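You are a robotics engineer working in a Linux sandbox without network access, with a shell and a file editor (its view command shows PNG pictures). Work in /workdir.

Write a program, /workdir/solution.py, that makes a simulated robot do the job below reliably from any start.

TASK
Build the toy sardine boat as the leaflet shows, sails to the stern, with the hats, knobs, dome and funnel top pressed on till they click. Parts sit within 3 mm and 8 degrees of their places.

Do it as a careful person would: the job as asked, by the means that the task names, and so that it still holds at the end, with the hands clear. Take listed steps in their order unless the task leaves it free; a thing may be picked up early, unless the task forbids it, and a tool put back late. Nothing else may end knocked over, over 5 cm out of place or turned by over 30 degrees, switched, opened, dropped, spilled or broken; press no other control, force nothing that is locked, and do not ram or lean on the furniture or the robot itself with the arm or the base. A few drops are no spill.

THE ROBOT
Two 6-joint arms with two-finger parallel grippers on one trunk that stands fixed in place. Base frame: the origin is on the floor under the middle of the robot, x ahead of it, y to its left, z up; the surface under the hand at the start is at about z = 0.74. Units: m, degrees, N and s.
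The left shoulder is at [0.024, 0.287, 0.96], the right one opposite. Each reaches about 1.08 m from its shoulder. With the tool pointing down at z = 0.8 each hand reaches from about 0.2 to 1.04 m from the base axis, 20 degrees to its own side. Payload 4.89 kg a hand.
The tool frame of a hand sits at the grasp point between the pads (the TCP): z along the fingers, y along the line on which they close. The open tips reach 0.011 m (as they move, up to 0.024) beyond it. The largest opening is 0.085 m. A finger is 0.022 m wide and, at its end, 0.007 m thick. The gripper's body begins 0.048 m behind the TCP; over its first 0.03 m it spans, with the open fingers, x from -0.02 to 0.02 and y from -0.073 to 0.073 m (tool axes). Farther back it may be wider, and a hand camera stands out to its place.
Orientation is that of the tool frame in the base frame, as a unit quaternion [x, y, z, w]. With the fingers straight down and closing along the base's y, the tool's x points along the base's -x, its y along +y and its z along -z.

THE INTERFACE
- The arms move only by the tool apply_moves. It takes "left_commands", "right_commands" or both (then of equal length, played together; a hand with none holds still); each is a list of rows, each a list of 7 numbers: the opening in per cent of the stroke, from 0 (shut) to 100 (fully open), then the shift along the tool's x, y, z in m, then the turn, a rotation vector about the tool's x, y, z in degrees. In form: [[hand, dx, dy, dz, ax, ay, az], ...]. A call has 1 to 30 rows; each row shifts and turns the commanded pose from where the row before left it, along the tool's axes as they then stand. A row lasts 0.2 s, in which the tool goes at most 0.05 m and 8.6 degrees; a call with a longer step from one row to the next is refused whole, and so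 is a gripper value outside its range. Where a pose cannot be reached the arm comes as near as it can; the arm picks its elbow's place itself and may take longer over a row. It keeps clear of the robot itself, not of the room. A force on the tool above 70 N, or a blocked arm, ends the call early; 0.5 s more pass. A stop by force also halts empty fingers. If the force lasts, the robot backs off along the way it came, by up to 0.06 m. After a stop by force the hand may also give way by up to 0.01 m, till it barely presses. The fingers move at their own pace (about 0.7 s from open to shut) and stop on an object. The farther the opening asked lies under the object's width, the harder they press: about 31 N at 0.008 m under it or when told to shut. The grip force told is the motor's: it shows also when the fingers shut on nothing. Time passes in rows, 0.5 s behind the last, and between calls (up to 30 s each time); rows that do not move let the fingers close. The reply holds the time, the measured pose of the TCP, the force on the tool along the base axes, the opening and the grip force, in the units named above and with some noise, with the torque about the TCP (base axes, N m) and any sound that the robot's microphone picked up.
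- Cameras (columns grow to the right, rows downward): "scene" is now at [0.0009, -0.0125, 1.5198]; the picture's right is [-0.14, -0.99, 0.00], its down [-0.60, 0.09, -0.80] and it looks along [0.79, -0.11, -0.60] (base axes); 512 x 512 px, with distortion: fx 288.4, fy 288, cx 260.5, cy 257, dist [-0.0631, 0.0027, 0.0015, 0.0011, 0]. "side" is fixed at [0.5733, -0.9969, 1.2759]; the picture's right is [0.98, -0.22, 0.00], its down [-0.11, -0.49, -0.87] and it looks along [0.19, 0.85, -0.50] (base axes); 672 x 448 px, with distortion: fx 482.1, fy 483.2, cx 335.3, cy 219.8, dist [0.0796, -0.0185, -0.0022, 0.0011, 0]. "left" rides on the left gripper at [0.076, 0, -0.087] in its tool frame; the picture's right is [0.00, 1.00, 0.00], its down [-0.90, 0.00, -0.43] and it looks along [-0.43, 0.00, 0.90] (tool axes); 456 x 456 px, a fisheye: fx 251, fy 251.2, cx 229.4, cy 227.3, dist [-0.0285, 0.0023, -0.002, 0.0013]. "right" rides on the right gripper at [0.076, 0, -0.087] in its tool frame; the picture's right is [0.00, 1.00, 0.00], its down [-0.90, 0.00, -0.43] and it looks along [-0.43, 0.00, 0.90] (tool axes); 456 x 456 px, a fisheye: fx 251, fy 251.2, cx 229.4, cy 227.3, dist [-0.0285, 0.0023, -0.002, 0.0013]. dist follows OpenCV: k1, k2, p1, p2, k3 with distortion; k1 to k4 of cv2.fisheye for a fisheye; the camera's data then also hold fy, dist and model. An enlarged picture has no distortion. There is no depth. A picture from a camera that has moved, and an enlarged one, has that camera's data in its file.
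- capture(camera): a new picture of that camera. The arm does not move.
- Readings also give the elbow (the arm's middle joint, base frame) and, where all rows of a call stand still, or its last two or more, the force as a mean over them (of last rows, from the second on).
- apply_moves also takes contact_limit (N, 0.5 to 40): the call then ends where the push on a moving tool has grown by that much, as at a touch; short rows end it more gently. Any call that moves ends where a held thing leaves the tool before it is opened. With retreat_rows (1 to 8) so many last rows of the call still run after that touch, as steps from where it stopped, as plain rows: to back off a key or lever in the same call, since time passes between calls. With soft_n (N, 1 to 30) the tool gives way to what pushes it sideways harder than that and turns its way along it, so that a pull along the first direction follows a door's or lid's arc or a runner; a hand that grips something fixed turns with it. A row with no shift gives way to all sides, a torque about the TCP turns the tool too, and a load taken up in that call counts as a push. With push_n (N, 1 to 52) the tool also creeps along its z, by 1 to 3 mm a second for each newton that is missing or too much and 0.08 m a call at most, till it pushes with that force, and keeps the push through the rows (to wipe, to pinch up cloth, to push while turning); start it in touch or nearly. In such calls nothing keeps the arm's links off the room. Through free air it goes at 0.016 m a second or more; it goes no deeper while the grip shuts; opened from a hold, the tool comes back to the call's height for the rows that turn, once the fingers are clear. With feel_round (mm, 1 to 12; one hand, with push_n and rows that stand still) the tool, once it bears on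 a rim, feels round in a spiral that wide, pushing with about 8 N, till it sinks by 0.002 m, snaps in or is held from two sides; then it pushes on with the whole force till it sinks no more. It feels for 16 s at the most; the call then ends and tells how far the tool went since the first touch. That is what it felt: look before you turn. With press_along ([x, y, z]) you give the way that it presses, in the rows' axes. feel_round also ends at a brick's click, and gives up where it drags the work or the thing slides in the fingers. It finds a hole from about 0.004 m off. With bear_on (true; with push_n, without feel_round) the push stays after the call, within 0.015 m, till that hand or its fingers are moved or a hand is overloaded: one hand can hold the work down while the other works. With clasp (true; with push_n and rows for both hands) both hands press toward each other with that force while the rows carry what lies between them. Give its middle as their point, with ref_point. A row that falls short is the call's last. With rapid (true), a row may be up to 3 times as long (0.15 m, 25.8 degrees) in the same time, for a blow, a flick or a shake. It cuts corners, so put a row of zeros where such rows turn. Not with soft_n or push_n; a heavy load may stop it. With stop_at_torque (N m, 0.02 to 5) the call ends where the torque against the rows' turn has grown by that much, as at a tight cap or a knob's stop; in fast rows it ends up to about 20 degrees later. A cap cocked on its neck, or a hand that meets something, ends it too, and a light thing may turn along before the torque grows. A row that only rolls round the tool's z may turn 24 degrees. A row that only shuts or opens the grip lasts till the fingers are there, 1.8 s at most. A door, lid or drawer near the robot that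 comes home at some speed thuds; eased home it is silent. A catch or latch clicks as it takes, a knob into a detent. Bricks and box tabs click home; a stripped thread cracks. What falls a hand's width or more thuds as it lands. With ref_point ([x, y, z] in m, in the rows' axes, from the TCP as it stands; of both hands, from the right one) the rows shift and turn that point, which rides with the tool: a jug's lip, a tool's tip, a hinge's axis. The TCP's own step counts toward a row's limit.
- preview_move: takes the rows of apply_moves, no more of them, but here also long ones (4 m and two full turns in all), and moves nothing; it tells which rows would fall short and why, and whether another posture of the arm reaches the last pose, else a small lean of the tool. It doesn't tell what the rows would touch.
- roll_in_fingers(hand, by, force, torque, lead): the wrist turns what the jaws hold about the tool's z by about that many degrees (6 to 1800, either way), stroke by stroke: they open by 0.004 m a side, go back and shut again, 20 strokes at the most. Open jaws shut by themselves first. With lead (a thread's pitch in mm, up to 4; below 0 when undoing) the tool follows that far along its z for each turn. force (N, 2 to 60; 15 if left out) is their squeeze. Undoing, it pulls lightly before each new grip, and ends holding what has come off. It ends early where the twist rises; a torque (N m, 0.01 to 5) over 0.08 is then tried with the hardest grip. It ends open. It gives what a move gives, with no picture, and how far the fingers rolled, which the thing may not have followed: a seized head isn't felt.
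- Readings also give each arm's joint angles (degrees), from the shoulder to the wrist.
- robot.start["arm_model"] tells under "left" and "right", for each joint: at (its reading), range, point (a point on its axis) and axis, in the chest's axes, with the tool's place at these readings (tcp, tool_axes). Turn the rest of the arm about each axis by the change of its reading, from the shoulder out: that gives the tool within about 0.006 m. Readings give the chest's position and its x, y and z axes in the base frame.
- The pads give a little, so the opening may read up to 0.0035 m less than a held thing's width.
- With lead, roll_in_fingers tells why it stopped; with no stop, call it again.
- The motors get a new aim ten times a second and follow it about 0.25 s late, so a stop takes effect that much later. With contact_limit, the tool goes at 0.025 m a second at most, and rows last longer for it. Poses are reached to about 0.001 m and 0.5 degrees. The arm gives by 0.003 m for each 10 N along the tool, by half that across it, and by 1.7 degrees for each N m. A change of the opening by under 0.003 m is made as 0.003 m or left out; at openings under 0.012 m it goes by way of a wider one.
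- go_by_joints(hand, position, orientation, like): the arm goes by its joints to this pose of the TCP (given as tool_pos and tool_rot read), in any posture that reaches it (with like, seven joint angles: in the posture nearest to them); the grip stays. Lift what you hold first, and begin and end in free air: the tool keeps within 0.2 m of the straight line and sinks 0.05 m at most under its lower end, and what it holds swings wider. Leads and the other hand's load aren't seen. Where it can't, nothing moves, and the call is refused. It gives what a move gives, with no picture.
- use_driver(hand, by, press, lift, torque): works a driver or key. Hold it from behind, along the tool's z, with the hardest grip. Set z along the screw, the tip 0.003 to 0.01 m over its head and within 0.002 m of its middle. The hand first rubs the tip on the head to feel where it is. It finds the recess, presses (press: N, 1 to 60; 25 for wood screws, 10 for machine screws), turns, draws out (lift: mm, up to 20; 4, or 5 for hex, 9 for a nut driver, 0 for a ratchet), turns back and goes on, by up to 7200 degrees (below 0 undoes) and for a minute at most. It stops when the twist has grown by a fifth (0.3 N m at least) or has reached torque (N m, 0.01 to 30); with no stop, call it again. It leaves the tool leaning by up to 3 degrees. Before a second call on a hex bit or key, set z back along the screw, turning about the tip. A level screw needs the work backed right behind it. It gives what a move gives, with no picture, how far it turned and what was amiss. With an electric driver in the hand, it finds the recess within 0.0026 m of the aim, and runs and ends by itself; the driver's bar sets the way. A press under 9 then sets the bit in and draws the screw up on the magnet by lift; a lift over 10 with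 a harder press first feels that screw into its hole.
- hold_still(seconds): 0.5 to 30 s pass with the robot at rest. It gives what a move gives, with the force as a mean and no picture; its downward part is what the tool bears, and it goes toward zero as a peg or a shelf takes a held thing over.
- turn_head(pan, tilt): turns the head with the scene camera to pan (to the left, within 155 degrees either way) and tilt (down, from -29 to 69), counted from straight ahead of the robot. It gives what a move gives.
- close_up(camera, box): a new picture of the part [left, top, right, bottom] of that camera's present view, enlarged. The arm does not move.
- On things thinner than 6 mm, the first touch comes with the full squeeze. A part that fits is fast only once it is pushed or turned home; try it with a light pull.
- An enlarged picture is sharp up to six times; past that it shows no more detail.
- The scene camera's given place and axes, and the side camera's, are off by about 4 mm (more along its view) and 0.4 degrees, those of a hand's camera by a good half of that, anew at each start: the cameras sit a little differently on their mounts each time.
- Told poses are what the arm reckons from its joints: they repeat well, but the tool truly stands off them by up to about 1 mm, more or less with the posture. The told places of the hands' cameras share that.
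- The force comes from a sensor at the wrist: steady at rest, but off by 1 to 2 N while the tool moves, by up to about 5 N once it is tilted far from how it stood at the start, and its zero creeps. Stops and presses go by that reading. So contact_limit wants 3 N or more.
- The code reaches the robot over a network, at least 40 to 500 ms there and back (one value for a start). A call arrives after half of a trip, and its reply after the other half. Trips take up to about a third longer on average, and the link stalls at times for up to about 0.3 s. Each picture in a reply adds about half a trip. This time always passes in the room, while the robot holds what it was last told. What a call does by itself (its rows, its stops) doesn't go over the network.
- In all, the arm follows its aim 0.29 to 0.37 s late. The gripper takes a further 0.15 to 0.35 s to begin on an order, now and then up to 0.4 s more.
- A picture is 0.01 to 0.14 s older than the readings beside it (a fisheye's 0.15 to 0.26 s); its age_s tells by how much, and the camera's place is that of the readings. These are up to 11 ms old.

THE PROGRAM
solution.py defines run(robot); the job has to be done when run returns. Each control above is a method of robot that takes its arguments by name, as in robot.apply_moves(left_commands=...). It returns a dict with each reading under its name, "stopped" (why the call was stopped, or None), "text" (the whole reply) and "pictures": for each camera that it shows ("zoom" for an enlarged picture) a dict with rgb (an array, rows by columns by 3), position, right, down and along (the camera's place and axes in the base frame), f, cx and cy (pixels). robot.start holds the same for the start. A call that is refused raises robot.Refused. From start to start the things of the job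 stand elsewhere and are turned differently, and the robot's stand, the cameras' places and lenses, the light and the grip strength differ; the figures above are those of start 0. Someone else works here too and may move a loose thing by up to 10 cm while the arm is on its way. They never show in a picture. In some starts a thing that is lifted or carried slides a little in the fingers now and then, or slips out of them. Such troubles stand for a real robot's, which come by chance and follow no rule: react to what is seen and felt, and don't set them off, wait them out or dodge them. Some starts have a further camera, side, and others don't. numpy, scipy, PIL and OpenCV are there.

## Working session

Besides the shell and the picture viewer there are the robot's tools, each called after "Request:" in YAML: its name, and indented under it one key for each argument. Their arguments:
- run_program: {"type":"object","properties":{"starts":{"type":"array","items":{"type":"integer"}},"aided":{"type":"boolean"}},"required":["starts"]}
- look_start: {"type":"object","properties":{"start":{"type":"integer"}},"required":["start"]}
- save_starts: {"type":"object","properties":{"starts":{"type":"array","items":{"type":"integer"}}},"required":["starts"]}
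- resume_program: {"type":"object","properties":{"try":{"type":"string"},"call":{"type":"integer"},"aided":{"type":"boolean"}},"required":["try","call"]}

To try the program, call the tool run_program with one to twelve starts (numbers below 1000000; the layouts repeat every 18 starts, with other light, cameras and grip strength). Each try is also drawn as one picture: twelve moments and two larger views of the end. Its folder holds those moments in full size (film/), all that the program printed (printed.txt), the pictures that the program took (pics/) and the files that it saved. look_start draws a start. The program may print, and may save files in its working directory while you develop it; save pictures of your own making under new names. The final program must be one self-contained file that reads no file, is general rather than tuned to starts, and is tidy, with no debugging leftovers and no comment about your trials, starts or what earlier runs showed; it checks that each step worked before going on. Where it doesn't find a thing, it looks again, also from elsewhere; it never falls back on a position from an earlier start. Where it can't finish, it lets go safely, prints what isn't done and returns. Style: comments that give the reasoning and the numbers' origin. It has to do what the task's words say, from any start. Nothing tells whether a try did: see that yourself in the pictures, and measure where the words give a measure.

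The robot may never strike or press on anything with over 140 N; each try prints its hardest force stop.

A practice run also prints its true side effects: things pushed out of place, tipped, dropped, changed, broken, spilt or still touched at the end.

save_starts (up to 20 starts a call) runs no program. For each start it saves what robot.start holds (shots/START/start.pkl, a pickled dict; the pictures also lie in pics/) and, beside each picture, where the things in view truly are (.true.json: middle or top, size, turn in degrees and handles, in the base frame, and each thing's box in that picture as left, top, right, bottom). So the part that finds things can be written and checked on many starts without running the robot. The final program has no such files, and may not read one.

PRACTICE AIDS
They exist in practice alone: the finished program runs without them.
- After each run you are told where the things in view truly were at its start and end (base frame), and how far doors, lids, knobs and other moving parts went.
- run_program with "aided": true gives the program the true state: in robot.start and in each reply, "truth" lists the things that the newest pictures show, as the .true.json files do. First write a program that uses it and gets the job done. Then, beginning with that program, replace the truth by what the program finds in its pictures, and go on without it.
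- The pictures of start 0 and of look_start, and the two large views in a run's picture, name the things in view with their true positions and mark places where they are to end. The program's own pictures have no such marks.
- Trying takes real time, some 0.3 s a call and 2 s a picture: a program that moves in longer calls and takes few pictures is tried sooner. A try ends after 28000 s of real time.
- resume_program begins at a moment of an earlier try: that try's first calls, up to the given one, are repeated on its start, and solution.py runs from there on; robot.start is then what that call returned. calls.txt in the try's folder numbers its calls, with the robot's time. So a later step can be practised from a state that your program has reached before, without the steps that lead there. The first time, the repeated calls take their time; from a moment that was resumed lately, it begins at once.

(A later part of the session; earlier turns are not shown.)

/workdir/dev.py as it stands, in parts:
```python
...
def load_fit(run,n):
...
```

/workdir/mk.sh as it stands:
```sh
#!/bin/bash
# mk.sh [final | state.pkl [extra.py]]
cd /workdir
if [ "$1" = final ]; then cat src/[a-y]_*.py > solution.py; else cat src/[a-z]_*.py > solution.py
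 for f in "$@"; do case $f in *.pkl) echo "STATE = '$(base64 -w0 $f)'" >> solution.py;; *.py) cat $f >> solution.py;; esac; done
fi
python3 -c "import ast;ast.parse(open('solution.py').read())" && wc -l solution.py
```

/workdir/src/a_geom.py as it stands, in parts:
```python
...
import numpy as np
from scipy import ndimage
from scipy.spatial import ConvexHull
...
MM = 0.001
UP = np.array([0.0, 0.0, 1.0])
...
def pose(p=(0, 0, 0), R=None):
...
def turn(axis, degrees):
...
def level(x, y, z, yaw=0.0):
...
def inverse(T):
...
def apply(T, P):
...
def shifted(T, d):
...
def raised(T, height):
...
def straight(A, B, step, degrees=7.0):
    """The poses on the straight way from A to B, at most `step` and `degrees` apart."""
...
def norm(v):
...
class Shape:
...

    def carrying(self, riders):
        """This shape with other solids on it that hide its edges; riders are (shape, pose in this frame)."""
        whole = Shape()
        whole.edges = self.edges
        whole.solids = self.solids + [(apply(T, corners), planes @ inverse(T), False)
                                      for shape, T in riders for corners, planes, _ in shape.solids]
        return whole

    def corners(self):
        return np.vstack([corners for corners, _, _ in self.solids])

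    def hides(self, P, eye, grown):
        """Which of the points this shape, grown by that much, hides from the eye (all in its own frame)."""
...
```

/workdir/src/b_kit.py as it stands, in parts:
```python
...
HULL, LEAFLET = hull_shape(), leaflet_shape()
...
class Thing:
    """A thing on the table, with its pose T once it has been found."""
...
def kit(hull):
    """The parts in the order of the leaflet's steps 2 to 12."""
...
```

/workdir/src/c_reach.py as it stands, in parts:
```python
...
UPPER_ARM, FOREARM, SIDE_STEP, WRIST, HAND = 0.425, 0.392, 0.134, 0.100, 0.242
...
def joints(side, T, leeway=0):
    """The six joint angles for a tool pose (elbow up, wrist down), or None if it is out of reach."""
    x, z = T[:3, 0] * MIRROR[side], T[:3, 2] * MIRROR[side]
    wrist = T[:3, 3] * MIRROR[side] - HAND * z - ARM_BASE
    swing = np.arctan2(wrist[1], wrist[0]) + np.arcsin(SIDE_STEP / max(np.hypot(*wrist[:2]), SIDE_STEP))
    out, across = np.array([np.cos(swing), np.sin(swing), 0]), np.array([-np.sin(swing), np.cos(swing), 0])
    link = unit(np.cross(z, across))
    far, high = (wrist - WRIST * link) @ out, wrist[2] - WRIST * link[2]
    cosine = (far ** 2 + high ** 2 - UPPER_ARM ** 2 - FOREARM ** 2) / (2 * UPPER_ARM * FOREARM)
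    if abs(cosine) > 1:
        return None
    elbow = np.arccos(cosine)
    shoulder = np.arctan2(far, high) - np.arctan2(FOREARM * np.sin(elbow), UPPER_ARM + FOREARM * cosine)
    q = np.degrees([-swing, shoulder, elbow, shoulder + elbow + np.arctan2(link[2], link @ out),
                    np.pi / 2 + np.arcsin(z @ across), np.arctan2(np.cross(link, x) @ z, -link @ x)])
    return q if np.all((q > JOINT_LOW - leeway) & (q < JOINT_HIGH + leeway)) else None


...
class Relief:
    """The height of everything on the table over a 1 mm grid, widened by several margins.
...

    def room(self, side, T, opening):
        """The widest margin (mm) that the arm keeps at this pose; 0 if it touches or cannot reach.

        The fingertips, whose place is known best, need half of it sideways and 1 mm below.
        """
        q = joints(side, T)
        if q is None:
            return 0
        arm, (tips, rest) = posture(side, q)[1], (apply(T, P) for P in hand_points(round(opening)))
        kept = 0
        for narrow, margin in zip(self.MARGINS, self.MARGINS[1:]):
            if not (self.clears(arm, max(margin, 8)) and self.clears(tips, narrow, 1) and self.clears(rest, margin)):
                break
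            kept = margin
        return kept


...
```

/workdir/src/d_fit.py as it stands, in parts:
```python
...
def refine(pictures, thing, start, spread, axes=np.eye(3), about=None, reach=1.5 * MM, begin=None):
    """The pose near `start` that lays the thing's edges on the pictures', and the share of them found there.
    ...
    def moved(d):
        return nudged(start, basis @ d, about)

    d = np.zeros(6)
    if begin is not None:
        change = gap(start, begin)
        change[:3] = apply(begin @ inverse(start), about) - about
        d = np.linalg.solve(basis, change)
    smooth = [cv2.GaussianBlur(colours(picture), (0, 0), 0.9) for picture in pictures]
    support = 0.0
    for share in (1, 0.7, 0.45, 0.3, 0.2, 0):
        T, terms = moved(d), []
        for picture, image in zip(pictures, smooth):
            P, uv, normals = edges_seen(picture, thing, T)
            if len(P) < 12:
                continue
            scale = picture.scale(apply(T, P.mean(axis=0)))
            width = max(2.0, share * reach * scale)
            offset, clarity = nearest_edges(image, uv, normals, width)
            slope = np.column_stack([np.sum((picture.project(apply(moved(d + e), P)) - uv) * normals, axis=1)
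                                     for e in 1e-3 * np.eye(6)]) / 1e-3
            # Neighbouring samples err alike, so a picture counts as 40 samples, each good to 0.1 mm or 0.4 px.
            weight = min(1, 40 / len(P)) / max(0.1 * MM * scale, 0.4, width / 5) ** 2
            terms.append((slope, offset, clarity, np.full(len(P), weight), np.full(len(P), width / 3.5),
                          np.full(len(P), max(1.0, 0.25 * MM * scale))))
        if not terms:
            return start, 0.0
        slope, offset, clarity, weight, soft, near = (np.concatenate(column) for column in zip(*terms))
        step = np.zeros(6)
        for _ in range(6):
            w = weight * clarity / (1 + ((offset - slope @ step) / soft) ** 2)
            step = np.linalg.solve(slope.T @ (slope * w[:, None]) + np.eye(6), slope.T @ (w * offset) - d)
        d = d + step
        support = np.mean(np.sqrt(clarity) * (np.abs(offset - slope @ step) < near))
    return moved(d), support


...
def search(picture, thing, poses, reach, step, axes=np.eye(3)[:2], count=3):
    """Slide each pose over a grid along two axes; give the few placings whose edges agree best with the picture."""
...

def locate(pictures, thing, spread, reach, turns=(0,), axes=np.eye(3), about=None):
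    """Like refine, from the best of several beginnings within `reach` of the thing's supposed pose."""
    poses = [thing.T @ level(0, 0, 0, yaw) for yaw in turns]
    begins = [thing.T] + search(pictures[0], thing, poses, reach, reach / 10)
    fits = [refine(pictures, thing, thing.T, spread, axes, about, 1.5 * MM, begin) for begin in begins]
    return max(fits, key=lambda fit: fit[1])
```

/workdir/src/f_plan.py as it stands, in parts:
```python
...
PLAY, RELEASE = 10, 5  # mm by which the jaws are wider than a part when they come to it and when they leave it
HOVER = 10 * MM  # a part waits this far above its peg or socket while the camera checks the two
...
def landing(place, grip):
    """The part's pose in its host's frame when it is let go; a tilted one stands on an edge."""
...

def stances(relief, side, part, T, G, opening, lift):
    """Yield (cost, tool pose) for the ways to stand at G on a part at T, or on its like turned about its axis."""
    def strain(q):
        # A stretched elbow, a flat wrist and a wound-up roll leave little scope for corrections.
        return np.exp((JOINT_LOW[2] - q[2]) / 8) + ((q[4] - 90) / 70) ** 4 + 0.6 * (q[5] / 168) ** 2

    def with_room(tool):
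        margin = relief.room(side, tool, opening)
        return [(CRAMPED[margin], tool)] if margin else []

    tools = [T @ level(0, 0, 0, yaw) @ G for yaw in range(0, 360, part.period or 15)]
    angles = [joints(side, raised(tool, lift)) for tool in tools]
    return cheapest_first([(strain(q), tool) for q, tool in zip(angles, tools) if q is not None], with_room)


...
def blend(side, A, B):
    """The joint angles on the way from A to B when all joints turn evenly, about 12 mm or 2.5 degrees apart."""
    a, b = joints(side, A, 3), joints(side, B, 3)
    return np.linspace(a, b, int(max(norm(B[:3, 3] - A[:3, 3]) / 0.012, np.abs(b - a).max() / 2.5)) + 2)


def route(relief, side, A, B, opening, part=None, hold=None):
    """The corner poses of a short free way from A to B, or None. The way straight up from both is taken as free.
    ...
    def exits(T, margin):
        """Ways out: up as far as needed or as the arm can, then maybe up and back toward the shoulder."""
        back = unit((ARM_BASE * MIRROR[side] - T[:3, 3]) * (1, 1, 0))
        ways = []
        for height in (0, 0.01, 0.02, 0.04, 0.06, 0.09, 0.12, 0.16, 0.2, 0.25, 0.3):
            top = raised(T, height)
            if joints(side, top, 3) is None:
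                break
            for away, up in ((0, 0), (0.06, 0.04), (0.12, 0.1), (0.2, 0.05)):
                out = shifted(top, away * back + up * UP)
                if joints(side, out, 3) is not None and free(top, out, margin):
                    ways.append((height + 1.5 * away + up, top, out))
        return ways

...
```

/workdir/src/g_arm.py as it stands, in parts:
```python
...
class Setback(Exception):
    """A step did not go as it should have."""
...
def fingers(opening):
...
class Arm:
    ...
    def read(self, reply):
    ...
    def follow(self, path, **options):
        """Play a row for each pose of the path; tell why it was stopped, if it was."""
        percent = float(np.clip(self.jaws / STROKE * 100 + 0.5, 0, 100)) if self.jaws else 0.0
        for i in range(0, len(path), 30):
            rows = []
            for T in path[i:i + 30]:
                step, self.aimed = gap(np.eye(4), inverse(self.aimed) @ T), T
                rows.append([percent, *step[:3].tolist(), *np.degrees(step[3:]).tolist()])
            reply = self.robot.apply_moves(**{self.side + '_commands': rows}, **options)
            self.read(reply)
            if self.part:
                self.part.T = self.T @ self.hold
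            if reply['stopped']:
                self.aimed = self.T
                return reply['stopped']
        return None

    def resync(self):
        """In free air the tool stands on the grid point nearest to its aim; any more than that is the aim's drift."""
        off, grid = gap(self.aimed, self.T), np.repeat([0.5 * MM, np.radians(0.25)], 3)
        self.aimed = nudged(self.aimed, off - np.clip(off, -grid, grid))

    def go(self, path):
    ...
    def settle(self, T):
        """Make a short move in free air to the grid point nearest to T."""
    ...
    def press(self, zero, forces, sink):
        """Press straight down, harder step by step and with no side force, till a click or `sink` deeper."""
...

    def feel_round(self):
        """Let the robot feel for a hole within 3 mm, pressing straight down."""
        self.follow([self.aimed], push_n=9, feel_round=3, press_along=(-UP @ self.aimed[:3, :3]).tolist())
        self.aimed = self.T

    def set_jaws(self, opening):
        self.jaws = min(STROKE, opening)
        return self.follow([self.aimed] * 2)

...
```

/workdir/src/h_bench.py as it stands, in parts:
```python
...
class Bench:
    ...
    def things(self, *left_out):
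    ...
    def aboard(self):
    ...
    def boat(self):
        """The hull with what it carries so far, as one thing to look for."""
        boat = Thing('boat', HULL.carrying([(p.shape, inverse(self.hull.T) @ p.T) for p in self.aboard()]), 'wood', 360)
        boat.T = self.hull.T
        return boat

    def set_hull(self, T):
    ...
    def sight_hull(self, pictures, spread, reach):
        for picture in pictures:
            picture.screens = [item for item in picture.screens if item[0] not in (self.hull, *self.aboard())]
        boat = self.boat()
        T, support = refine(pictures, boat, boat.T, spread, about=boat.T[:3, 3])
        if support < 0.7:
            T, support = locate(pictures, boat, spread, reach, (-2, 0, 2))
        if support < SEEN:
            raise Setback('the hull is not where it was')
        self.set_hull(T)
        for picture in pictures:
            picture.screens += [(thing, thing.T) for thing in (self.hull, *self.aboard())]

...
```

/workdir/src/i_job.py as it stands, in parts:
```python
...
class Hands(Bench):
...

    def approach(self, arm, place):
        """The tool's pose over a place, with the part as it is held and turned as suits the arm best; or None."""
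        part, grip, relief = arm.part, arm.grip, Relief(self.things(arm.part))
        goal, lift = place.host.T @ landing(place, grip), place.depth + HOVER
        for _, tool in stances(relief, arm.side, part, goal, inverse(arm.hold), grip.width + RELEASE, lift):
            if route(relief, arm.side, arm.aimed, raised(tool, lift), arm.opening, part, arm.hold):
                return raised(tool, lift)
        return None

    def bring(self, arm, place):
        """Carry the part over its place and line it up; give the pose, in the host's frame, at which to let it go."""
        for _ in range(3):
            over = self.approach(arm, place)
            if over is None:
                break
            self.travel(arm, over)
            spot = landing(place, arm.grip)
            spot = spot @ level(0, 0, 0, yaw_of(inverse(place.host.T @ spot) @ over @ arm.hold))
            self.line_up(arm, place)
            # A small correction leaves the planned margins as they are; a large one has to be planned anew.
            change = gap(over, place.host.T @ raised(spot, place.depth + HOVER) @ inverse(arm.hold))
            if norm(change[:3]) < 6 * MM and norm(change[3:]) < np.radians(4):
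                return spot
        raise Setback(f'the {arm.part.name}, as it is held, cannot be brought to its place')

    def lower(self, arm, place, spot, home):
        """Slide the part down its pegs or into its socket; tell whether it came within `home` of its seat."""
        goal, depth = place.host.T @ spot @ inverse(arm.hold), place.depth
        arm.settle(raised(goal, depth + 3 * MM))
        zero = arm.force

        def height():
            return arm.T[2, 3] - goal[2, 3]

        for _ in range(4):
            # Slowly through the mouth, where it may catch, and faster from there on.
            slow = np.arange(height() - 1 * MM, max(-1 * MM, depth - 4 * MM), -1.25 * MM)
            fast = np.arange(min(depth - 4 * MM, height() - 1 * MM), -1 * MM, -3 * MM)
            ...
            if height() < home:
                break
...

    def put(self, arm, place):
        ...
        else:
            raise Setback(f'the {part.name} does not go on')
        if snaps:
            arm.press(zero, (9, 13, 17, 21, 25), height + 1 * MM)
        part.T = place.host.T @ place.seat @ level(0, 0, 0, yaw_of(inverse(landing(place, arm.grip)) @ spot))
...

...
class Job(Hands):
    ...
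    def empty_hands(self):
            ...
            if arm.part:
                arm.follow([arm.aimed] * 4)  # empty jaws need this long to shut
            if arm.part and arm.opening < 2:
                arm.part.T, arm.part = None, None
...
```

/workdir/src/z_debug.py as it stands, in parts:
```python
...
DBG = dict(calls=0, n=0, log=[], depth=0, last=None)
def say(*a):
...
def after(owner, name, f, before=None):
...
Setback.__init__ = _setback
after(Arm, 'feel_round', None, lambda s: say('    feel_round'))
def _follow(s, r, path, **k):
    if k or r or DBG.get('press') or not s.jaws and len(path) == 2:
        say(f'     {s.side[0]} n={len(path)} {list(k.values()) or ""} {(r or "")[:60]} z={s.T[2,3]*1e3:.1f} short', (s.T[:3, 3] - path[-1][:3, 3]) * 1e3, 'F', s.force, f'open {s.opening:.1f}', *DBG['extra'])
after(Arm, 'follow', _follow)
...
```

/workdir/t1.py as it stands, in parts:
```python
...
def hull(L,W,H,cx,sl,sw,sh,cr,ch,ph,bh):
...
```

```bash
cd /workdir && cut -c1-260 runs/018_start6/log.txt | head -120
```

```text
== aft sardine block call 3 t=2
 pick aft sardine block right (0, 50, 9.5, 0, 0) tw 0 pitch -35 at [ 802.1 -191.9  740. ] call 3
   locate aft sardine block s=1.00 d= [ 0.1 -0.8  0.1  0.  -0.   0. ] f001
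     r n=6 [4]  z=773.9 short [ 0.2 -0.4  0.8] F [1.9 1.2 0.5] open 60.1
     r n=2   z=774.1 short [ 0.3 -0.3  0.7] F [2.  1.1 0.7] open 50.0
   refine aft sardine block s=0.99 d= [-0.   0.3 -0.1  0.3 -0.1  0.1] f002
   refine boat s=0.49 d= [ 1.1 -0.9 -0.5  0.3 -0.5 -0.6] f003
   locate boat s=0.63 d= [ 3.4 -2.8  0.2  0.2  0.5  0.6] f004
ERR 0 0
     r n=9 [5] stopped in row 8 (right hand): the force on the tool changed z=822.4 short [-0.6  0.3  6.3] F [-2.3 -0.3  1.1] open 50.0
     r n=2   z=822.4 short [ 0.1 -0.6  1.8] F [-2.9 -0.5  4.6] open 50.0
     r n=2   z=821.8 short [-0.  -0.9  2.5] F [-5.4 -2.3  5.7] open 50.0
     r n=2   z=818.6 short [ 0.9 -0.4  0.3] F [-1.9 -1.   0.6] open 50.0
     r n=3   z=818.8 short [0.2 0.1 0.2] F [-4.8 -1.8  0.9] open 50.0
RESULT True 1.8 zero [-1.9 -0.8  0.9] at [-1.2 -0.5  1.8]
   refine aft sardine block s=1.00 d= [ 0.1  0.   0.2  0.1 -0.1 -0.1] f005
   refine boat s=0.79 d= [-0.4 -0.1 -0.2  0.  -0.2 -0.3] f006
ERR 1.7 0
     r n=10 [5] stopped in row 7 (right hand): the force on the tool changed z=823.5 short [ 0.4 -0.7  8.2] F [-2.5  0.2  3.4] open 50.0
     r n=2   z=823.5 short [ 0.1 -0.9  0.8] F [-2.1  1.1  5. ] open 50.0
     r n=2   z=823.5 short [ 0.3 -1.6  1.8] F [-3.2 -0.6  6.4] open 50.0
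     r n=2   z=823.3 short [ 0.6 -1.8  2.2] F [-3.8 -0.7  8.1] open 50.0
     r n=2   z=823.2 short [ 0.9 -1.8  2.2] F [-1.4 -0.2  7.4] open 50.0
     r n=2   z=823.0 short [ 0.8 -1.7  2.3] F [-1.2 -1.6  7.4] open 50.0
     r n=3   z=823.0 short [-0.1 -0.8  0. ] F [-2.2  0.5  3.1] open 50.0
    feel_round
     r n=1 [9, 3, [-0.5672983411041963, 0.004382366477898025, 0.8235006903728013]]  z=817.7 short [-0.7  0.4 -5.3] F [ 2.1 -0.1  7.2] open 50.0
RESULT True 1.1 zero [-1.8 -0.6  0.2] at [ 2.4 -0.   1.1]
   refine aft sardine block s=0.80 d= [-0.1 -0.8  0.9 -2.5 -0.1  0.1] f007
   refine boat s=0.51 d= [ 0.6  1.7  0.   0.1  0.3 -1.1] f008
   locate boat s=0.51 d= [ 0.6  1.7  0.   0.1  0.3 -1.1] f009
ERR 0 -1.7
     r n=9 [5] stopped in row 6 (right hand): the force on the tool changed z=823.8 short [-0.2  0.1  9.4] F [-1.9 -0.8  1.4] open 50.0
     r n=2   z=823.7 short [ 0.1 -0.6  1.2] F [-2.8 -1.2  3. ] open 50.0
     r n=2   z=823.6 short [ 0.5 -0.7  2.6] F [-3.6 -2.4  6. ] open 50.0
     r n=2   z=823.5 short [ 0.8 -0.6  3. ] F [-1.7 -2.4  5.7] open 50.0
     r n=2   z=823.7 short [ 0.6 -0.3  3.9] F [-2.3 -2.7  7.6] open 50.0
     r n=2   z=823.6 short [ 0.7 -0.1  3.7] F [-1.2 -0.9  7.5] open 50.0
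     r n=3   z=823.6 short [-0.1  0.   0. ] F [-2.1 -1.2  0.5] open 50.0
    feel_round
     r n=1 [9, 3, [-0.6091451769340757, 0.010841024307812364, 0.7929846313831753]]  z=820.7 short [ 1.1 -2.5 -2.9] F [-1.3  2.1  8.1] open 50.0
     r n=5 [5] stopped in row 4 (right hand): the force on the tool changed z=819.6 short [ 0.1 -0.5  5.1] F [-2.3 -1.2  0.4] open 50.0
     r n=2   z=819.8 short [-0.5 -0.5  1.8] F [-2.3 -1.   3. ] open 50.0
     r n=2   z=819.7 short [-0.3 -1.   3.2] F [-4.2 -2.7  6.2] open 50.0
     r n=2   z=819.6 short [ 0.3 -0.8  3.5] F [ 0.  -0.1  6.2] open 50.0
     r n=2   z=819.7 short [ 0.1 -1.4  4.4] F [-4.3 -3.2  7.9] open 50.0
     r n=2   z=819.6 short [ 0.5 -0.9  4. ] F [0.  0.  7.7] open 50.0
     r n=4   z=820.3 short [-0.3 -0.1  0.7] F [-2.  -0.8  0.2] open 50.0
    feel_round
     r n=1 [9, 3, [-0.6151807298808669, 0.0069873485582717665, 0.7883551525444409]]  z=818.8 short [ 0.3 -2.  -0.8] F [-3.6  2.3  8. ] open 50.0
RESULT False 3.3 zero [-1.6 -1.4 -0.1] at [ 3.6 -0.7  3.5]
   refine aft sardine block s=0.94 d= [ 0.  -0.4  1.8  1.5 -0.2  0. ] f010
   refine boat s=0.63 d= [ 0.  -1.1 -0.   0.   0.4 -0.4] f011
   locate boat s=0.84 d= [-1.1 -3.2 -0.  -0.  -0.2 -1. ] f012
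ERR -3 0
     r n=9 [5] stopped in row 8 (right hand): the force on the tool changed z=819.7 short [ 0.3 -0.5  6.4] F [-0.6 -1.2  1.9] open 50.0
     r n=2   z=819.7 short [-0.1 -0.3  1.3] F [-2.2 -2.6  4.5] open 50.0
     r n=2   z=819.6 short [0.2 0.1 2.2] F [-2.2 -2.6  4.8] open 50.0
     r n=2   z=819.7 short [0.4 0.1 3.5] F [-3.2 -1.2  8. ] open 50.0
     r n=2   z=819.6 short [0.8 0.1 3.6] F [-0.1 -1.   7.7] open 50.0
     r n=2   z=819.6 short [ 0.4 -0.1  4. ] F [-0.4 -1.   7.7] open 50.0
     r n=3   z=819.8 short [0.2 0.  0.2] F [-1.3 -1.   1.1] open 50.0
    feel_round
     r n=1 [9, 3, [-0.5839964173470775, 0.008588770622246, 0.8117107967404258]]  z=819.6 short [-1.1  4.1  0. ] F [-2.3 -3.8  6.7] open 50.0
RESULT False 5.7 zero [-1.4 -0.8  0.7] at [-6.4 -0.6  5.7]
SETBACK the aft sardine block, as it is held, cannot be brought to its place call 71
   refine aft sardine block s=1.00 d= [ 0.3 -0.1  1.1  0.  -1.2  0.2] f013
ERR 0 0
     r n=5 [5]  z=770.8 short [0.2 0.9 2. ] F [-2.8  0.   5.4] open 50.0
RESULT True 0.5 zero [-3.2  0.2  2. ] at [-0.2 -0.9  0.5]
   refine aft sardine block s=1.00 d= [ 0.3 -0.   0.1  0.  -0.9 -0. ] f014
ERR 1.7 0
     r n=5 [5]  z=770.5 short [ 0.4 -0.   1.5] F [-3.  -0.5  5.5] open 50.0
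RESULT True 0.3 zero [-3.2  0.1  2.7] at [-2.2  0.   0.3]
   refine aft sardine block s=1.00 d= [ 0.2  0.   0.   0.  -0.5 -0. ] f015
ERR 0 -1.7
     r n=5 [5]  z=770.6 short [-0.4  0.1  1.4] F [-2.5  0.8  4.7] open 50.0
RESULT True 0.3 zero [-2.8  0.4  2.5] at [0.4 1.6 0.3]
   refine aft sardine block s=1.00 d= [ 0.1  0.   0.1  0.  -0.2 -0. ] f016
ERR -3 0
     r n=5 [5]  z=770.6 short [0.2 0.4 0.9] F [-2.1  0.   4.8] open 50.0
RESULT True 0.4 zero [-2.5 -0.1  2.5] at [ 2.8 -0.4  0.4]
   refine aft sardine block s=1.00 d= [ 0.1  0.  -0.1  0.  -0.3 -0. ] f017
ERR 2.5 2.5
     r n=5 [5]  z=770.7 short [-0.1  0.3  1.2] F [-3.5 -0.2  5.8] open 50.0
RESULT True 0.4 zero [-3.1  0.   2.6] at [-2.5 -2.8  0.4]
   refine aft sardine block s=1.00 d= [ 0.   0.   0.   0.  -0.1 -0. ] f018
Traceback (most recent call last):
  File "solution.py", line 1826, in run
    _run(spy)
    ~~~~^^^^^
  File "solution.py", line 1703, in run
    Job(robot).build()
    ~~~~~~~~~~~~~~~~^^
  File "solution.py", line 1687, in build
    self.empty_hands()
    ~~~~~~~~~~~~~~~~^^
  File "solution.py", line 1678, in empty_hands
    self.put(arm, stop)
    ~~~~~~~~^^^^^^^^^^^
  File "solution.py", line 1841, in _put
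    raise RuntimeError('done')
RuntimeError: done

end 101 441
```

```bash
cd /workdir && python3 ov.py 018_start6 4 6 9 12; python3 - <<'E'
exec(open('/workdir/dev.py').read())
for r,ns in (('017_start6',(2,6,10,14,18,22,26,31,33,35,37)),('018_start6',(4,6,9,12))):
    for n in ns:
        try: _,D=load_fit(r,n); print(r,n,D['name'],D['T'][:3,3]*1e3,Rotation.from_matrix(D['T'][:3,:3]).as_euler('xyz',degrees=True))
        except Exception as e: print(e)
E
```

```text
017_start6 2 boat [892.93  74.38 782.84] [  0.09   0.05 -90.95]
017_start6 6 boat [892.63  74.18 782.71] [  0.04   0.1  -91.01]
017_start6 10 boat [892.67  74.09 782.95] [  0.08   0.04 -91.02]
017_start6 14 boat [892.62  74.21 782.07] [  0.06   0.2  -90.94]
017_start6 18 boat [892.94  74.1  782.58] [ -0.04   0.05 -91.01]
017_start6 22 boat [892.42  74.41 782.86] [  0.05  -0.05 -90.58]
017_start6 26 boat [892.2   74.05 782.61] [  0.01   0.04 -90.63]
017_start6 31 boat [895.4   72.17 782.36] [ -0.63   0.38 -90.  ]
017_start6 33 boat [894.71  72.13 782.19] [ -0.35   0.4  -90.63]
017_start6 35 boat [894.65  72.35 782.7 ] [ -0.26   0.37 -90.63]
017_start6 37 boat [894.62  72.33 782.53] [ -0.16   0.43 -90.61]
018_start6 4 boat [895.58  71.27 782.86] [ -0.52   0.2  -90.07]
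018_start6 6 boat [895.17  71.21 782.68] [ -0.31   0.24 -90.39]
018_start6 9 boat [895.74  72.89 782.7 ] [ -0.66   0.29 -91.45]
018_start6 12 boat [894.64  69.74 782.66] [ -0.51   0.27 -92.4 ]
```

View /workdir/v/a.png

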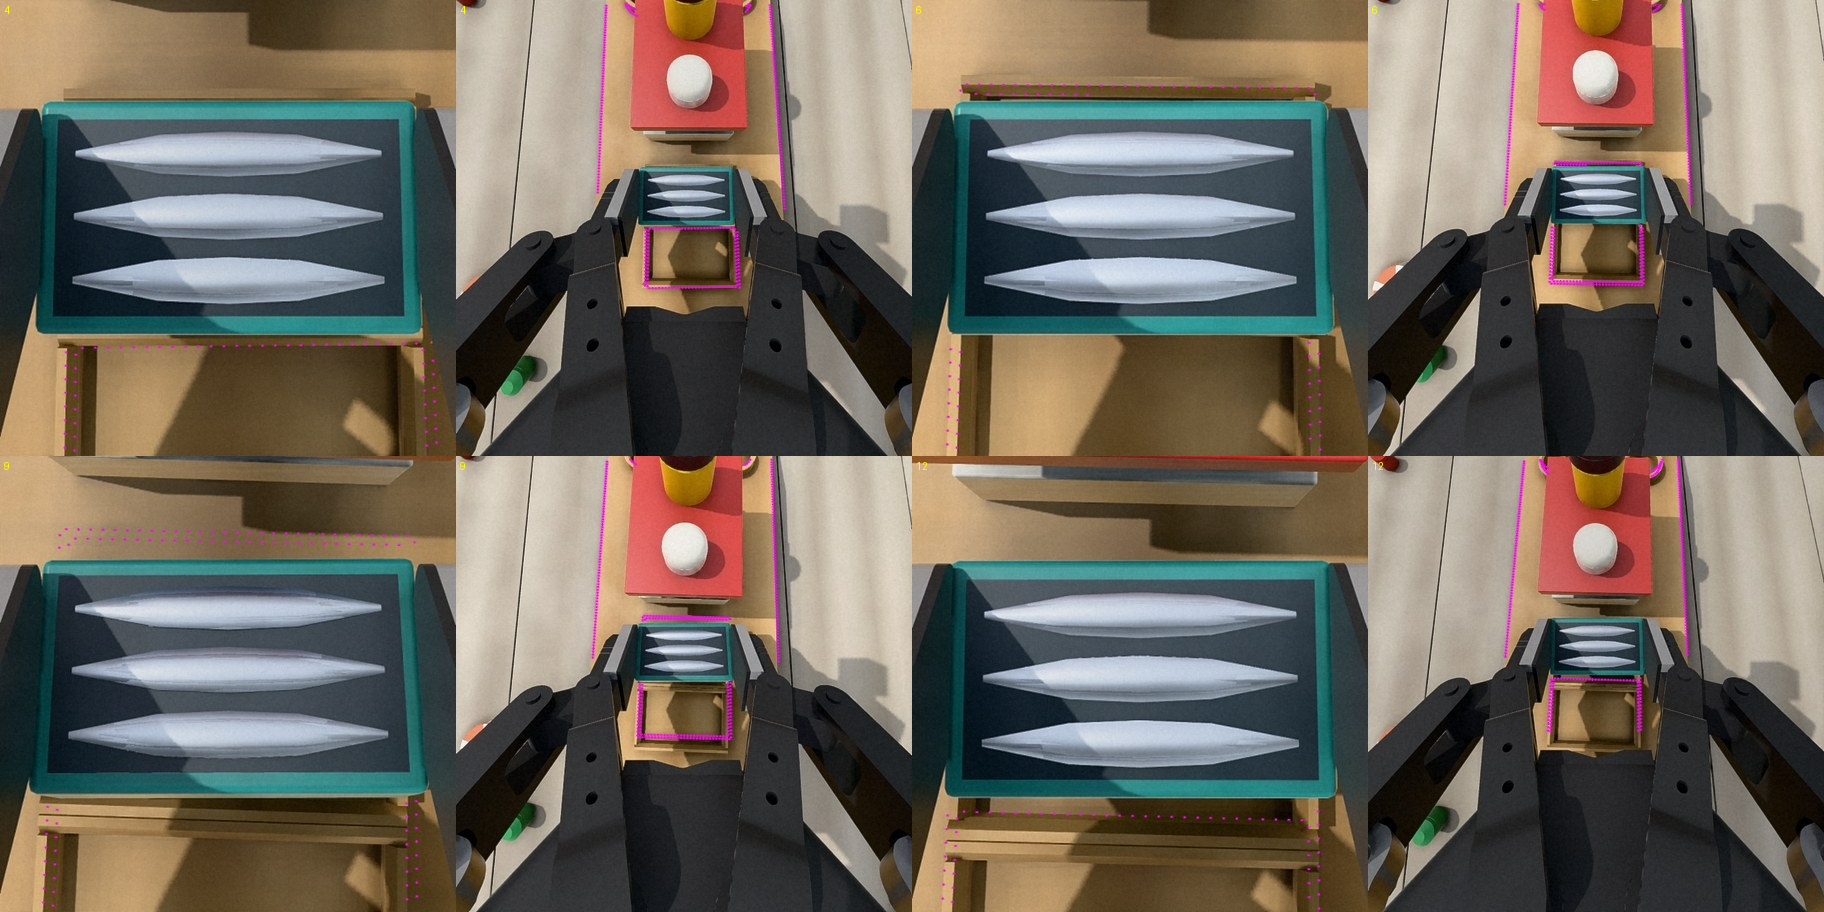

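```bash
cd /workdir && python3 - <<'E'
s=open('src/a_geom.py').read()
a=s.index("    def carrying("); b=s.index("    def corners(")
s=s[:a]+'''    def carrying(self, riders):
        """This shape with others on it; riders are (shape, pose in this frame, whether its edges can be trusted)."""
        whole = copy.copy(self)
        for shape, T, trusted in riders:
            whole.solids = whole.solids + [(apply(T, P), planes @ inverse(T), False) for P, planes, _ in shape.solids]
            if trusted:
                E = shape.edges[::2]
                turned = (E[:, 3:12].reshape(-1, 3) @ T[:3, :3].T).reshape(-1, 9)
                whole.edges = np.vstack([whole.edges, np.hstack([apply(T, E[:, :3]), turned, E[:, 12:]])])
        return whole

'''+s[b:]
open('src/a_geom.py','w').write(s)
s=open('src/h_bench.py').read()
s=s.replace('''        boat = Thing('boat', HULL.carrying([(p.shape, inverse(self.hull.T) @ p.T) for p in self.aboard()]), 'wood', 360)
''','''        # Parts sit within 0.5 mm of their seats, but a mast may lean by a degree.
        riders = [(p.shape, inverse(self.hull.T) @ p.T, p not in self.sails and p.place.host not in self.sails)
                  for p in self.aboard()]
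        boat = Thing('boat', HULL.carrying(riders), 'wood', 360)
''')
s=s.replace('''        boat = self.boat()
        T, support = refine(pictures, boat, boat.T, spread, about=boat.T[:3, 3])
        if support < 0.7:
            T, support = locate(pictures, boat, spread, reach, (-2, 0, 2))
''','''        T, support = locate(pictures, self.boat(), spread, reach, (-2, -1, 0, 1, 2))
''')
open('src/h_bench.py','w').write(s)
s=open('src/d_fit.py').read()
s=s.replace('''            terms.append((slope, offset, clarity, np.full''','''            terms.append((normals, slope, offset, clarity, np.full''')
s=s.replace("        slope, offset, clarity, weight, soft, near =","        normals, slope, offset, clarity, weight, soft, near =")
s=s.replace('''        support = np.mean(np.sqrt(clarity) * (np.abs(offset - slope @ step) < near))
    return moved(d), support
''','''        found = np.sqrt(clarity) * (np.abs(offset - slope @ step) < near)
    # A thing that is shifted along its long edges still matches those, so its worst direction counts too.
    matched, sought = (normals.T @ (normals * w[:, None]) for w in (found, np.ones(len(found))))
    return moved(d), (found.mean() + linalg.eigvalsh(matched, sought + 0.01 * np.eye(2))[0]) / 2
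''').replace("    support = 0.0\n    for share","    for share")
a=s.index("def locate(")
s=s[:a]+'''def locate(pictures, thing, spread, reach, turns=(0,)):
    """Like refine, from the best of several beginnings within `reach` of the thing's supposed pose."""
    def best(begins, near):
        return max((refine(pictures, thing, thing.T, spread, reach=near, begin=begin) for begin in begins),
                   key=lambda fit: fit[1])

    # The widest picture, which comes last, shows roughly where it is. Edges 1.5 mm apart can
    # be taken for each other in that one, so the closest picture is then searched round that.
    poses = [thing.T @ level(0, 0, 0, yaw) for yaw in turns]
    T, support = best([thing.T] + search(pictures[-1], thing, poses, reach, reach / 10), 1.5 * MM)
    if len(pictures) > 1:
        T, support = best([T] + search(pictures[0], thing, [T], 2.5 * MM, 0.25 * MM), 0.7 * MM)
    return T, support
'''
open('src/d_fit.py','w').write(s)
s=open('src/a_geom.py').read()
s=s.replace("from scipy import ndimage","from scipy import linalg, ndimage")
open('src/a_geom.py','w').write(s)
E
cat > hfit.py <<'E'
exec(open('dev.py').read())
def restore(run,n):
    pics,D=load_fit(run,n); b=Job.__new__(Job); b.arms={}; b.hull,b.leaflet=Thing('hull',HULL,'wood',360),Thing('leaflet',LEAFLET,None); b.parts=kit(b.hull); b.sails=[p for p in b.parts if p.holder]
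    by={t.name:t for t in [b.hull,b.leaflet,*b.parts,*(s.holder for s in b.sails)]}; named=dict(pics[0].named); b.hull.T=D['prior']
    held=min((p for p in b.parts if p.name in named),key=lambda p:norm(named[p.name][:2,3]-named['fingers'][:2,3]),default=None)
    for p in b.parts:
        if p.name in named: p.T=named[p.name]
        elif held: p.placed=True; p.T=p.place.host.T@p.place.seat
    w=85
    if held:
        w=held.grips[0].width
        if held.period==180 and abs(held.T[:3,0]@named['fingers'][:3,1])>.7: w=held.grips[2].width
    for p in pics: p.screens=[(fingers(round(w)) if n=='fingers' else by[n],T) for n,T in p.named]
    return b,pics,D,held
if __name__=='__main__':
  rng=np.random.default_rng(0)
  for run in sys.argv[1:]:
    lines=[l for l in open(_g.glob(f'runs/{run}*')[0]+'/log.txt')]
    for i,l in enumerate(lines):
        if ' boat s=' in l and ' boat s=' not in lines[i+1]:
            n=int(l.split()[-1][1:]); b,pics,D,held=restore(run,n)
            if not held: continue
            res=[]; t=time.time()
            for k in range(4):
                b.set_hull(D['T']@level(*rng.normal(0,2.5*MM,2),0,rng.normal(0,.6))); boat=b.boat()
                T,s=locate(pics,boat,(3,3,.7,.25,.25,1),10*MM,(-2,-1,0,1,2)); P=held.place.seat[:3,3]+held.place.depth*UP
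                res.append(np.r_[(apply(inverse(D['T'])@T,P)-P)*1e3,s])
            res=np.array(res); print(run,n,held.name[:8],l.split()[2],'mean',res.mean(0).round(2),'range',np.ptp(res,axis=0).round(2),f'{(time.time()-t)/4:.1f}s',flush=True)
E
(python3 hfit.py 017_start13 > /tmp/f1 2>&1 & python3 hfit.py 017_start6 018_start6 > /tmp/f2 2>&1; wait); cat /tmp/f1 /tmp/f2
```

```text
017_start13 6 cabin s=0.92 mean [ 0.06 -0.01 -0.02  0.9 ] range [0.01 0.01 0.   0.01] 1.3s
017_start13 10 wheelhou s=0.93 mean [-0.17 -0.02 -0.03  0.8 ] range [0.02 0.   0.   0.01] 1.3s
017_start13 14 roof s=0.93 mean [-0.22  0.06 -0.06  0.88] range [0.01 0.01 0.01 0.  ] 1.4s
017_start13 18 funnel s=0.85 mean [-0.04  0.07 -0.01  0.74] range [0.01 0.02 0.02 0.  ] 1.4s
017_start13 22 radar do s=0.83 mean [-0.15 -0.14 -0.07  0.78] range [0.01 0.01 0.01 0.  ] 1.8s
017_start13 26 funnel t s=0.86 mean [-0.39  0.29 -0.05  0.77] range [0.   0.01 0.01 0.  ] 1.6s
017_start13 30 aft sard s=0.87 mean [-0.17  0.01  0.05  0.72] range [0. 0. 0. 0.] 1.7s
017_start13 34 fore sar s=0.70 mean [-0.    0.15  0.08  0.73] range [0.   0.   0.01 0.  ] 1.9s
017_start13 38 lifebuoy s=0.94 mean [-0.    0.01 -0.05  0.87] range [0.01 0.01 0.03 0.  ] 2.1s
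017_start13 42 green la s=0.75 mean [ 0.06 -0.12  0.32  0.83] range [0.01 0.01 0.03 0.  ] 2.1s
017_start13 46 red lamp s=0.78 mean [ 0.03 -0.06  0.07  0.78] range [0.01 0.   0.   0.01] 2.5s
017_start13 50 skipper s=0.81 mean [-0.05 -0.03 -0.32  0.81] range [0.01 0.01 0.02 0.  ] 2.9s
017_start13 57 deckhand s=0.84 mean [ 0.08  0.04 -0.09  0.72] range [0.03 0.03 0.06 0.01] 2.7s
017_start13 72 mizzen s s=0.95 mean [0.03 0.   0.01 0.93] range [0.02 0.   0.02 0.  ] 3.4s
017_start13 76 main sai s=0.84 mean [-0.02 -0.06 -0.07  0.84] range [0.01 0.   0.01 0.  ] 3.2s
017_start6 6 cabin s=0.82 mean [-0.01 -0.02 -0.11  0.81] range [0.01 0.03 0.01 0.  ] 1.3s
017_start6 10 wheelhou s=0.88 mean [ 0.01 -0.06 -0.23  0.86] range [0.   0.01 0.01 0.  ] 1.3s
017_start6 14 roof s=0.92 mean [-0.08 -0.08 -0.08  0.88] range [0. 0. 0. 0.] 1.4s
017_start6 18 funnel s=0.89 mean [ 0.1   0.07 -0.17  0.85] range [0.   0.01 0.01 0.  ] 1.4s
017_start6 22 radar do s=0.86 mean [ 0.12  0.36 -0.56  0.83] range [0.   0.   0.01 0.  ] 1.7s
017_start6 26 funnel t s=0.91 mean [ 0.03  0.62 -0.04  0.85] range [0.   0.01 0.01 0.  ] 1.9s
017_start6 31 aft sard s=0.70 mean [-0.53 -1.29  0.37  0.75] range [0. 0. 0. 0.] 1.7s
017_start6 33 aft sard s=0.95 mean [-0.53 -0.09  0.32  0.83] range [0.   0.   0.01 0.01] 1.7s
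017_start6 35 aft sard s=0.96 mean [-0.54 -0.07  0.28  0.84] range [0. 0. 0. 0.] 1.7s
017_start6 37 aft sard s=0.96 mean [-0.54 -0.05  0.24  0.85] range [0. 0. 0. 0.] 1.8s
018_start6 4 aft sard s=0.63 mean [-1.58 -1.29 -0.02  0.76] range [0.   0.   0.01 0.  ] 1.6s
018_start6 6 aft sard s=0.79 mean [-1.51 -0.08  0.02  0.79] range [0. 0. 0. 0.] 1.8s
018_start6 9 aft sard s=0.51 mean [ 7.32 -1.33 -0.21  0.76] range [0.01 0.   0.04 0.  ] 2.1s
018_start6 12 aft sard s=0.84 mean [ 5.57 -0.19 -0.44  0.79] range [0.   0.02 0.01 0.  ] 1.8s
```

```bash
cd /workdir && python3 - <<'E'
s=open('src/g_arm.py').read()
a=s.index("    def feel_round("); b=s.index("    def set_jaws(")
s=s[:a]+s[b:]
s=s.replace('''            if self.part:
                self.part.T = self.T @ self.hold
            if reply['stopped']:
                self.aimed = self.T
                return reply['stopped']
''','''            if reply['stopped']:
                self.aimed = self.T
            if self.part:
                self.part.T = self.T @ self.hold
                if self.opening < self.grip.width - 4:  # the pads give by 3.5 mm at most
                    raise Setback(f'the {self.part.name} has slipped')
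            if reply['stopped']:
                return reply['stopped']
''')
open('src/g_arm.py','w').write(s)
s=open('src/z_debug.py').read()
s=s.replace("after(Arm, 'feel_round', None, lambda s: say('    feel_round'))\n","")
s=s.replace("            return r\n        return call","            if r.get('stopped') and 'force on the tool changed' not in r['stopped']: say('     STOP', r['stopped'], 'call', DBG['calls'], 'open', r['left_opening'], r['right_opening'], r['left_tool_pos'], r['right_tool_pos'])\n            return r\n        return call")
s=s.replace("""{(r or "")[:60]}""","""{'stop' if r else ''}""")
open('src/z_debug.py','w').write(s)

s=open('src/c_reach.py').read()
s=s.replace('''    if abs(cosine) > 1:
        return None
    elbow = np.arccos(cosine)
''','''    elbow = np.arccos(np.clip(cosine, -1, 1))
''').replace("UPPER_ARM + FOREARM * cosine)","UPPER_ARM + FOREARM * np.cos(elbow))")
s=s.replace("def room(self, side, T, opening):","def room(self, side, T, opening, leeway=0):").replace("        q = joints(side, T)\n","        q = joints(side, T, leeway)\n")
open('src/c_reach.py','w').write(s)
s=open('src/f_plan.py').read()
s=s.replace("def stances(relief, side, part, T, G, opening, lift):","def stances(relief, side, part, T, G, opening, lift, leeway=0):")
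s=s.replace("relief.room(side, tool, opening)","relief.room(side, tool, opening, leeway)").replace("angles = [joints(side, raised(tool, lift)) for","angles = [joints(side, raised(tool, lift), leeway) for")
s=s.replace("a, b = joints(side, A, 3), joints(side, B, 3)","a, b = joints(side, A, np.inf), joints(side, B, np.inf)")
s=s.replace('''            if joints(side, top, 3) is None:
                break
''','''            if height and joints(side, top, 3) is None:
                break
''')
open('src/f_plan.py','w').write(s)

s=open('src/i_job.py').read()
a=s.index("    def approach("); b=s.index("    def bring(")
s=s[:a]+'''    def approach(self, arm, place):
        """The tool's pose over a place, with the part as it is held and turned as suits the arm best; or None."""
        part, relief, G = arm.part, Relief(self.things(arm.part)), inverse(arm.hold)
        # The hold is never quite the planned one, so the limits are eased: the part may
        # be let go 1.5 mm high, or up to 10 mm high if that is only to set it down.
        for drop in (1.5 * MM,) if place.depth else (1.5 * MM, 5 * MM, 10 * MM):
            goal, lift = raised(place.host.T @ landing(place, arm.grip), drop), place.depth + HOVER - drop
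            for _, tool in stances(relief, arm.side, part, goal, G, arm.grip.width + RELEASE - 2, lift, leeway=3):
                if route(relief, arm.side, arm.aimed, raised(tool, lift), arm.opening, part, arm.hold):
                    return raised(tool, lift)
        return None

'''+s[b:]
a=s.index("    def lower("); b=s.index("        if snaps:\n            arm.press")
s=s[:a]+'''    def lower(self, arm, goal, depth, home):
        """Slide the part down its pegs or into its socket, to the tool pose `goal` or until it catches for good.

        Gives the height at which it stopped, and the force reading in free air.
        """
        arm.settle(raised(goal, depth + 3 * MM))
        zero = arm.force

        def height():
            return arm.T[2, 3] - goal[2, 3]

        for _ in range(3):
            # Slowly through the mouth, where it may catch, and faster from there on.
            slow = np.arange(height() - 1 * MM, max(-1 * MM, depth - 4 * MM), -1.25 * MM)
            fast = np.arange(min(depth - 4 * MM, height() - 1 * MM), -1 * MM, -3 * MM)
            arm.follow([raised(arm.aimed, h - height()) for h in (*slow, *fast, -1 * MM, -1 * MM)], contact_limit=5)
            caught = height()
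            if caught < home or not depth:
                break
            # Pegs and sockets are chamfered: leant on lightly, a part that has caught shows the way in.
            arm.press(zero, (5, 7, 8, 8), 2 * MM)
            if height() > caught - 1 * MM:
                break
        return height(), zero

    def put(self, arm, place):
        part = arm.part
        snaps = part.clicks and place is part.place
        home = place.depth - 3 * MM if snaps else 2 * MM  # a cap is pressed the rest of the way
        # The hull slides at 3 N, so a part that misses is lifted and tried 1.5 mm aside, never rubbed about.
        for miss in [np.zeros(3)] * 2 + [turn('z', angle) @ (1.5 * MM, 0, 0) for angle in (0, 180, 60, 240, 120, 300)]:
            spot = self.bring(arm, place)
            arm.clicked = False
            height, zero = self.lower(arm, place.host.T @ shifted(spot, miss) @ inverse(arm.hold), place.depth, home)
            if height < home or not place.depth:
                break
            arm.go(straight(arm.aimed, raised(arm.aimed, place.depth + HOVER - height), 5 * MM))
        else:
            raise Setback(f'the {part.name} does not go on')
'''+s[b:]
s=s.replace('''                arm.follow([arm.aimed] * 4)  # empty jaws need this long to shut
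''','''                arm.read(self.robot.hold_still(seconds=1))  # empty jaws need this long to shut
                arm.grip = arm.grip._replace(width=arm.opening, tilt=0)
''')
open('src/i_job.py','w').write(s)
E
./mk.sh; (python3 feas2.py 0 2 4 6 8 10 12 14 16 > /tmp/f1 2>&1 & python3 feas2.py 1 3 5 7 9 11 13 15 17 > /tmp/f2 2>&1; wait); sort -n /tmp/f1 /tmp/f2
```

```text
1842 solution.py
0 |14| 27
1 |14| red lam:l15>0.68,-0.10 deckhan:r45 27
2 main sa:r0>0.81,-0.10 aft sar:r15w15>0.68,0.26 |35| 48
3 |44| aft sar:r25>0.68,0.04 deckhan:l45 90
4 |14| deckhan:r0>0.68,0.04 30
5 |14| aft sar:r15t11 red hat:r0>0.68,0.02 29
6 |13| red hat:l45 26
7 |17| aft sar:r0>0.68,-0.04 fore sa:r0>0.68,-0.04 skipper:r45 main sa:r35>0.97,-0.15 main sa:l55 36
8 |13| white h:r0>0.68,0.06 28
9 |12| aft sar:r0>0.68,0.04 fore sa:r0>0.68,0.02 25
10 |12| aft sar:r45 deckhan:r15>0.68,0.06 25
11 |11| fore sa:r0>0.68,0.10 main sa:l45 23
12 |18| aft sar:r35t11 fore sa:r35t6 deckhan:r0>0.68,0.06 83
13 |10| deckhan:r0>0.68,0.10 22
14 |10| 20
15 |11| 22
16 |10| deckhan:l45 20
17 |38| aft sar:r45>0.68,0.00 main sa:r0>0.89,-0.32 main sa:r45 78
```

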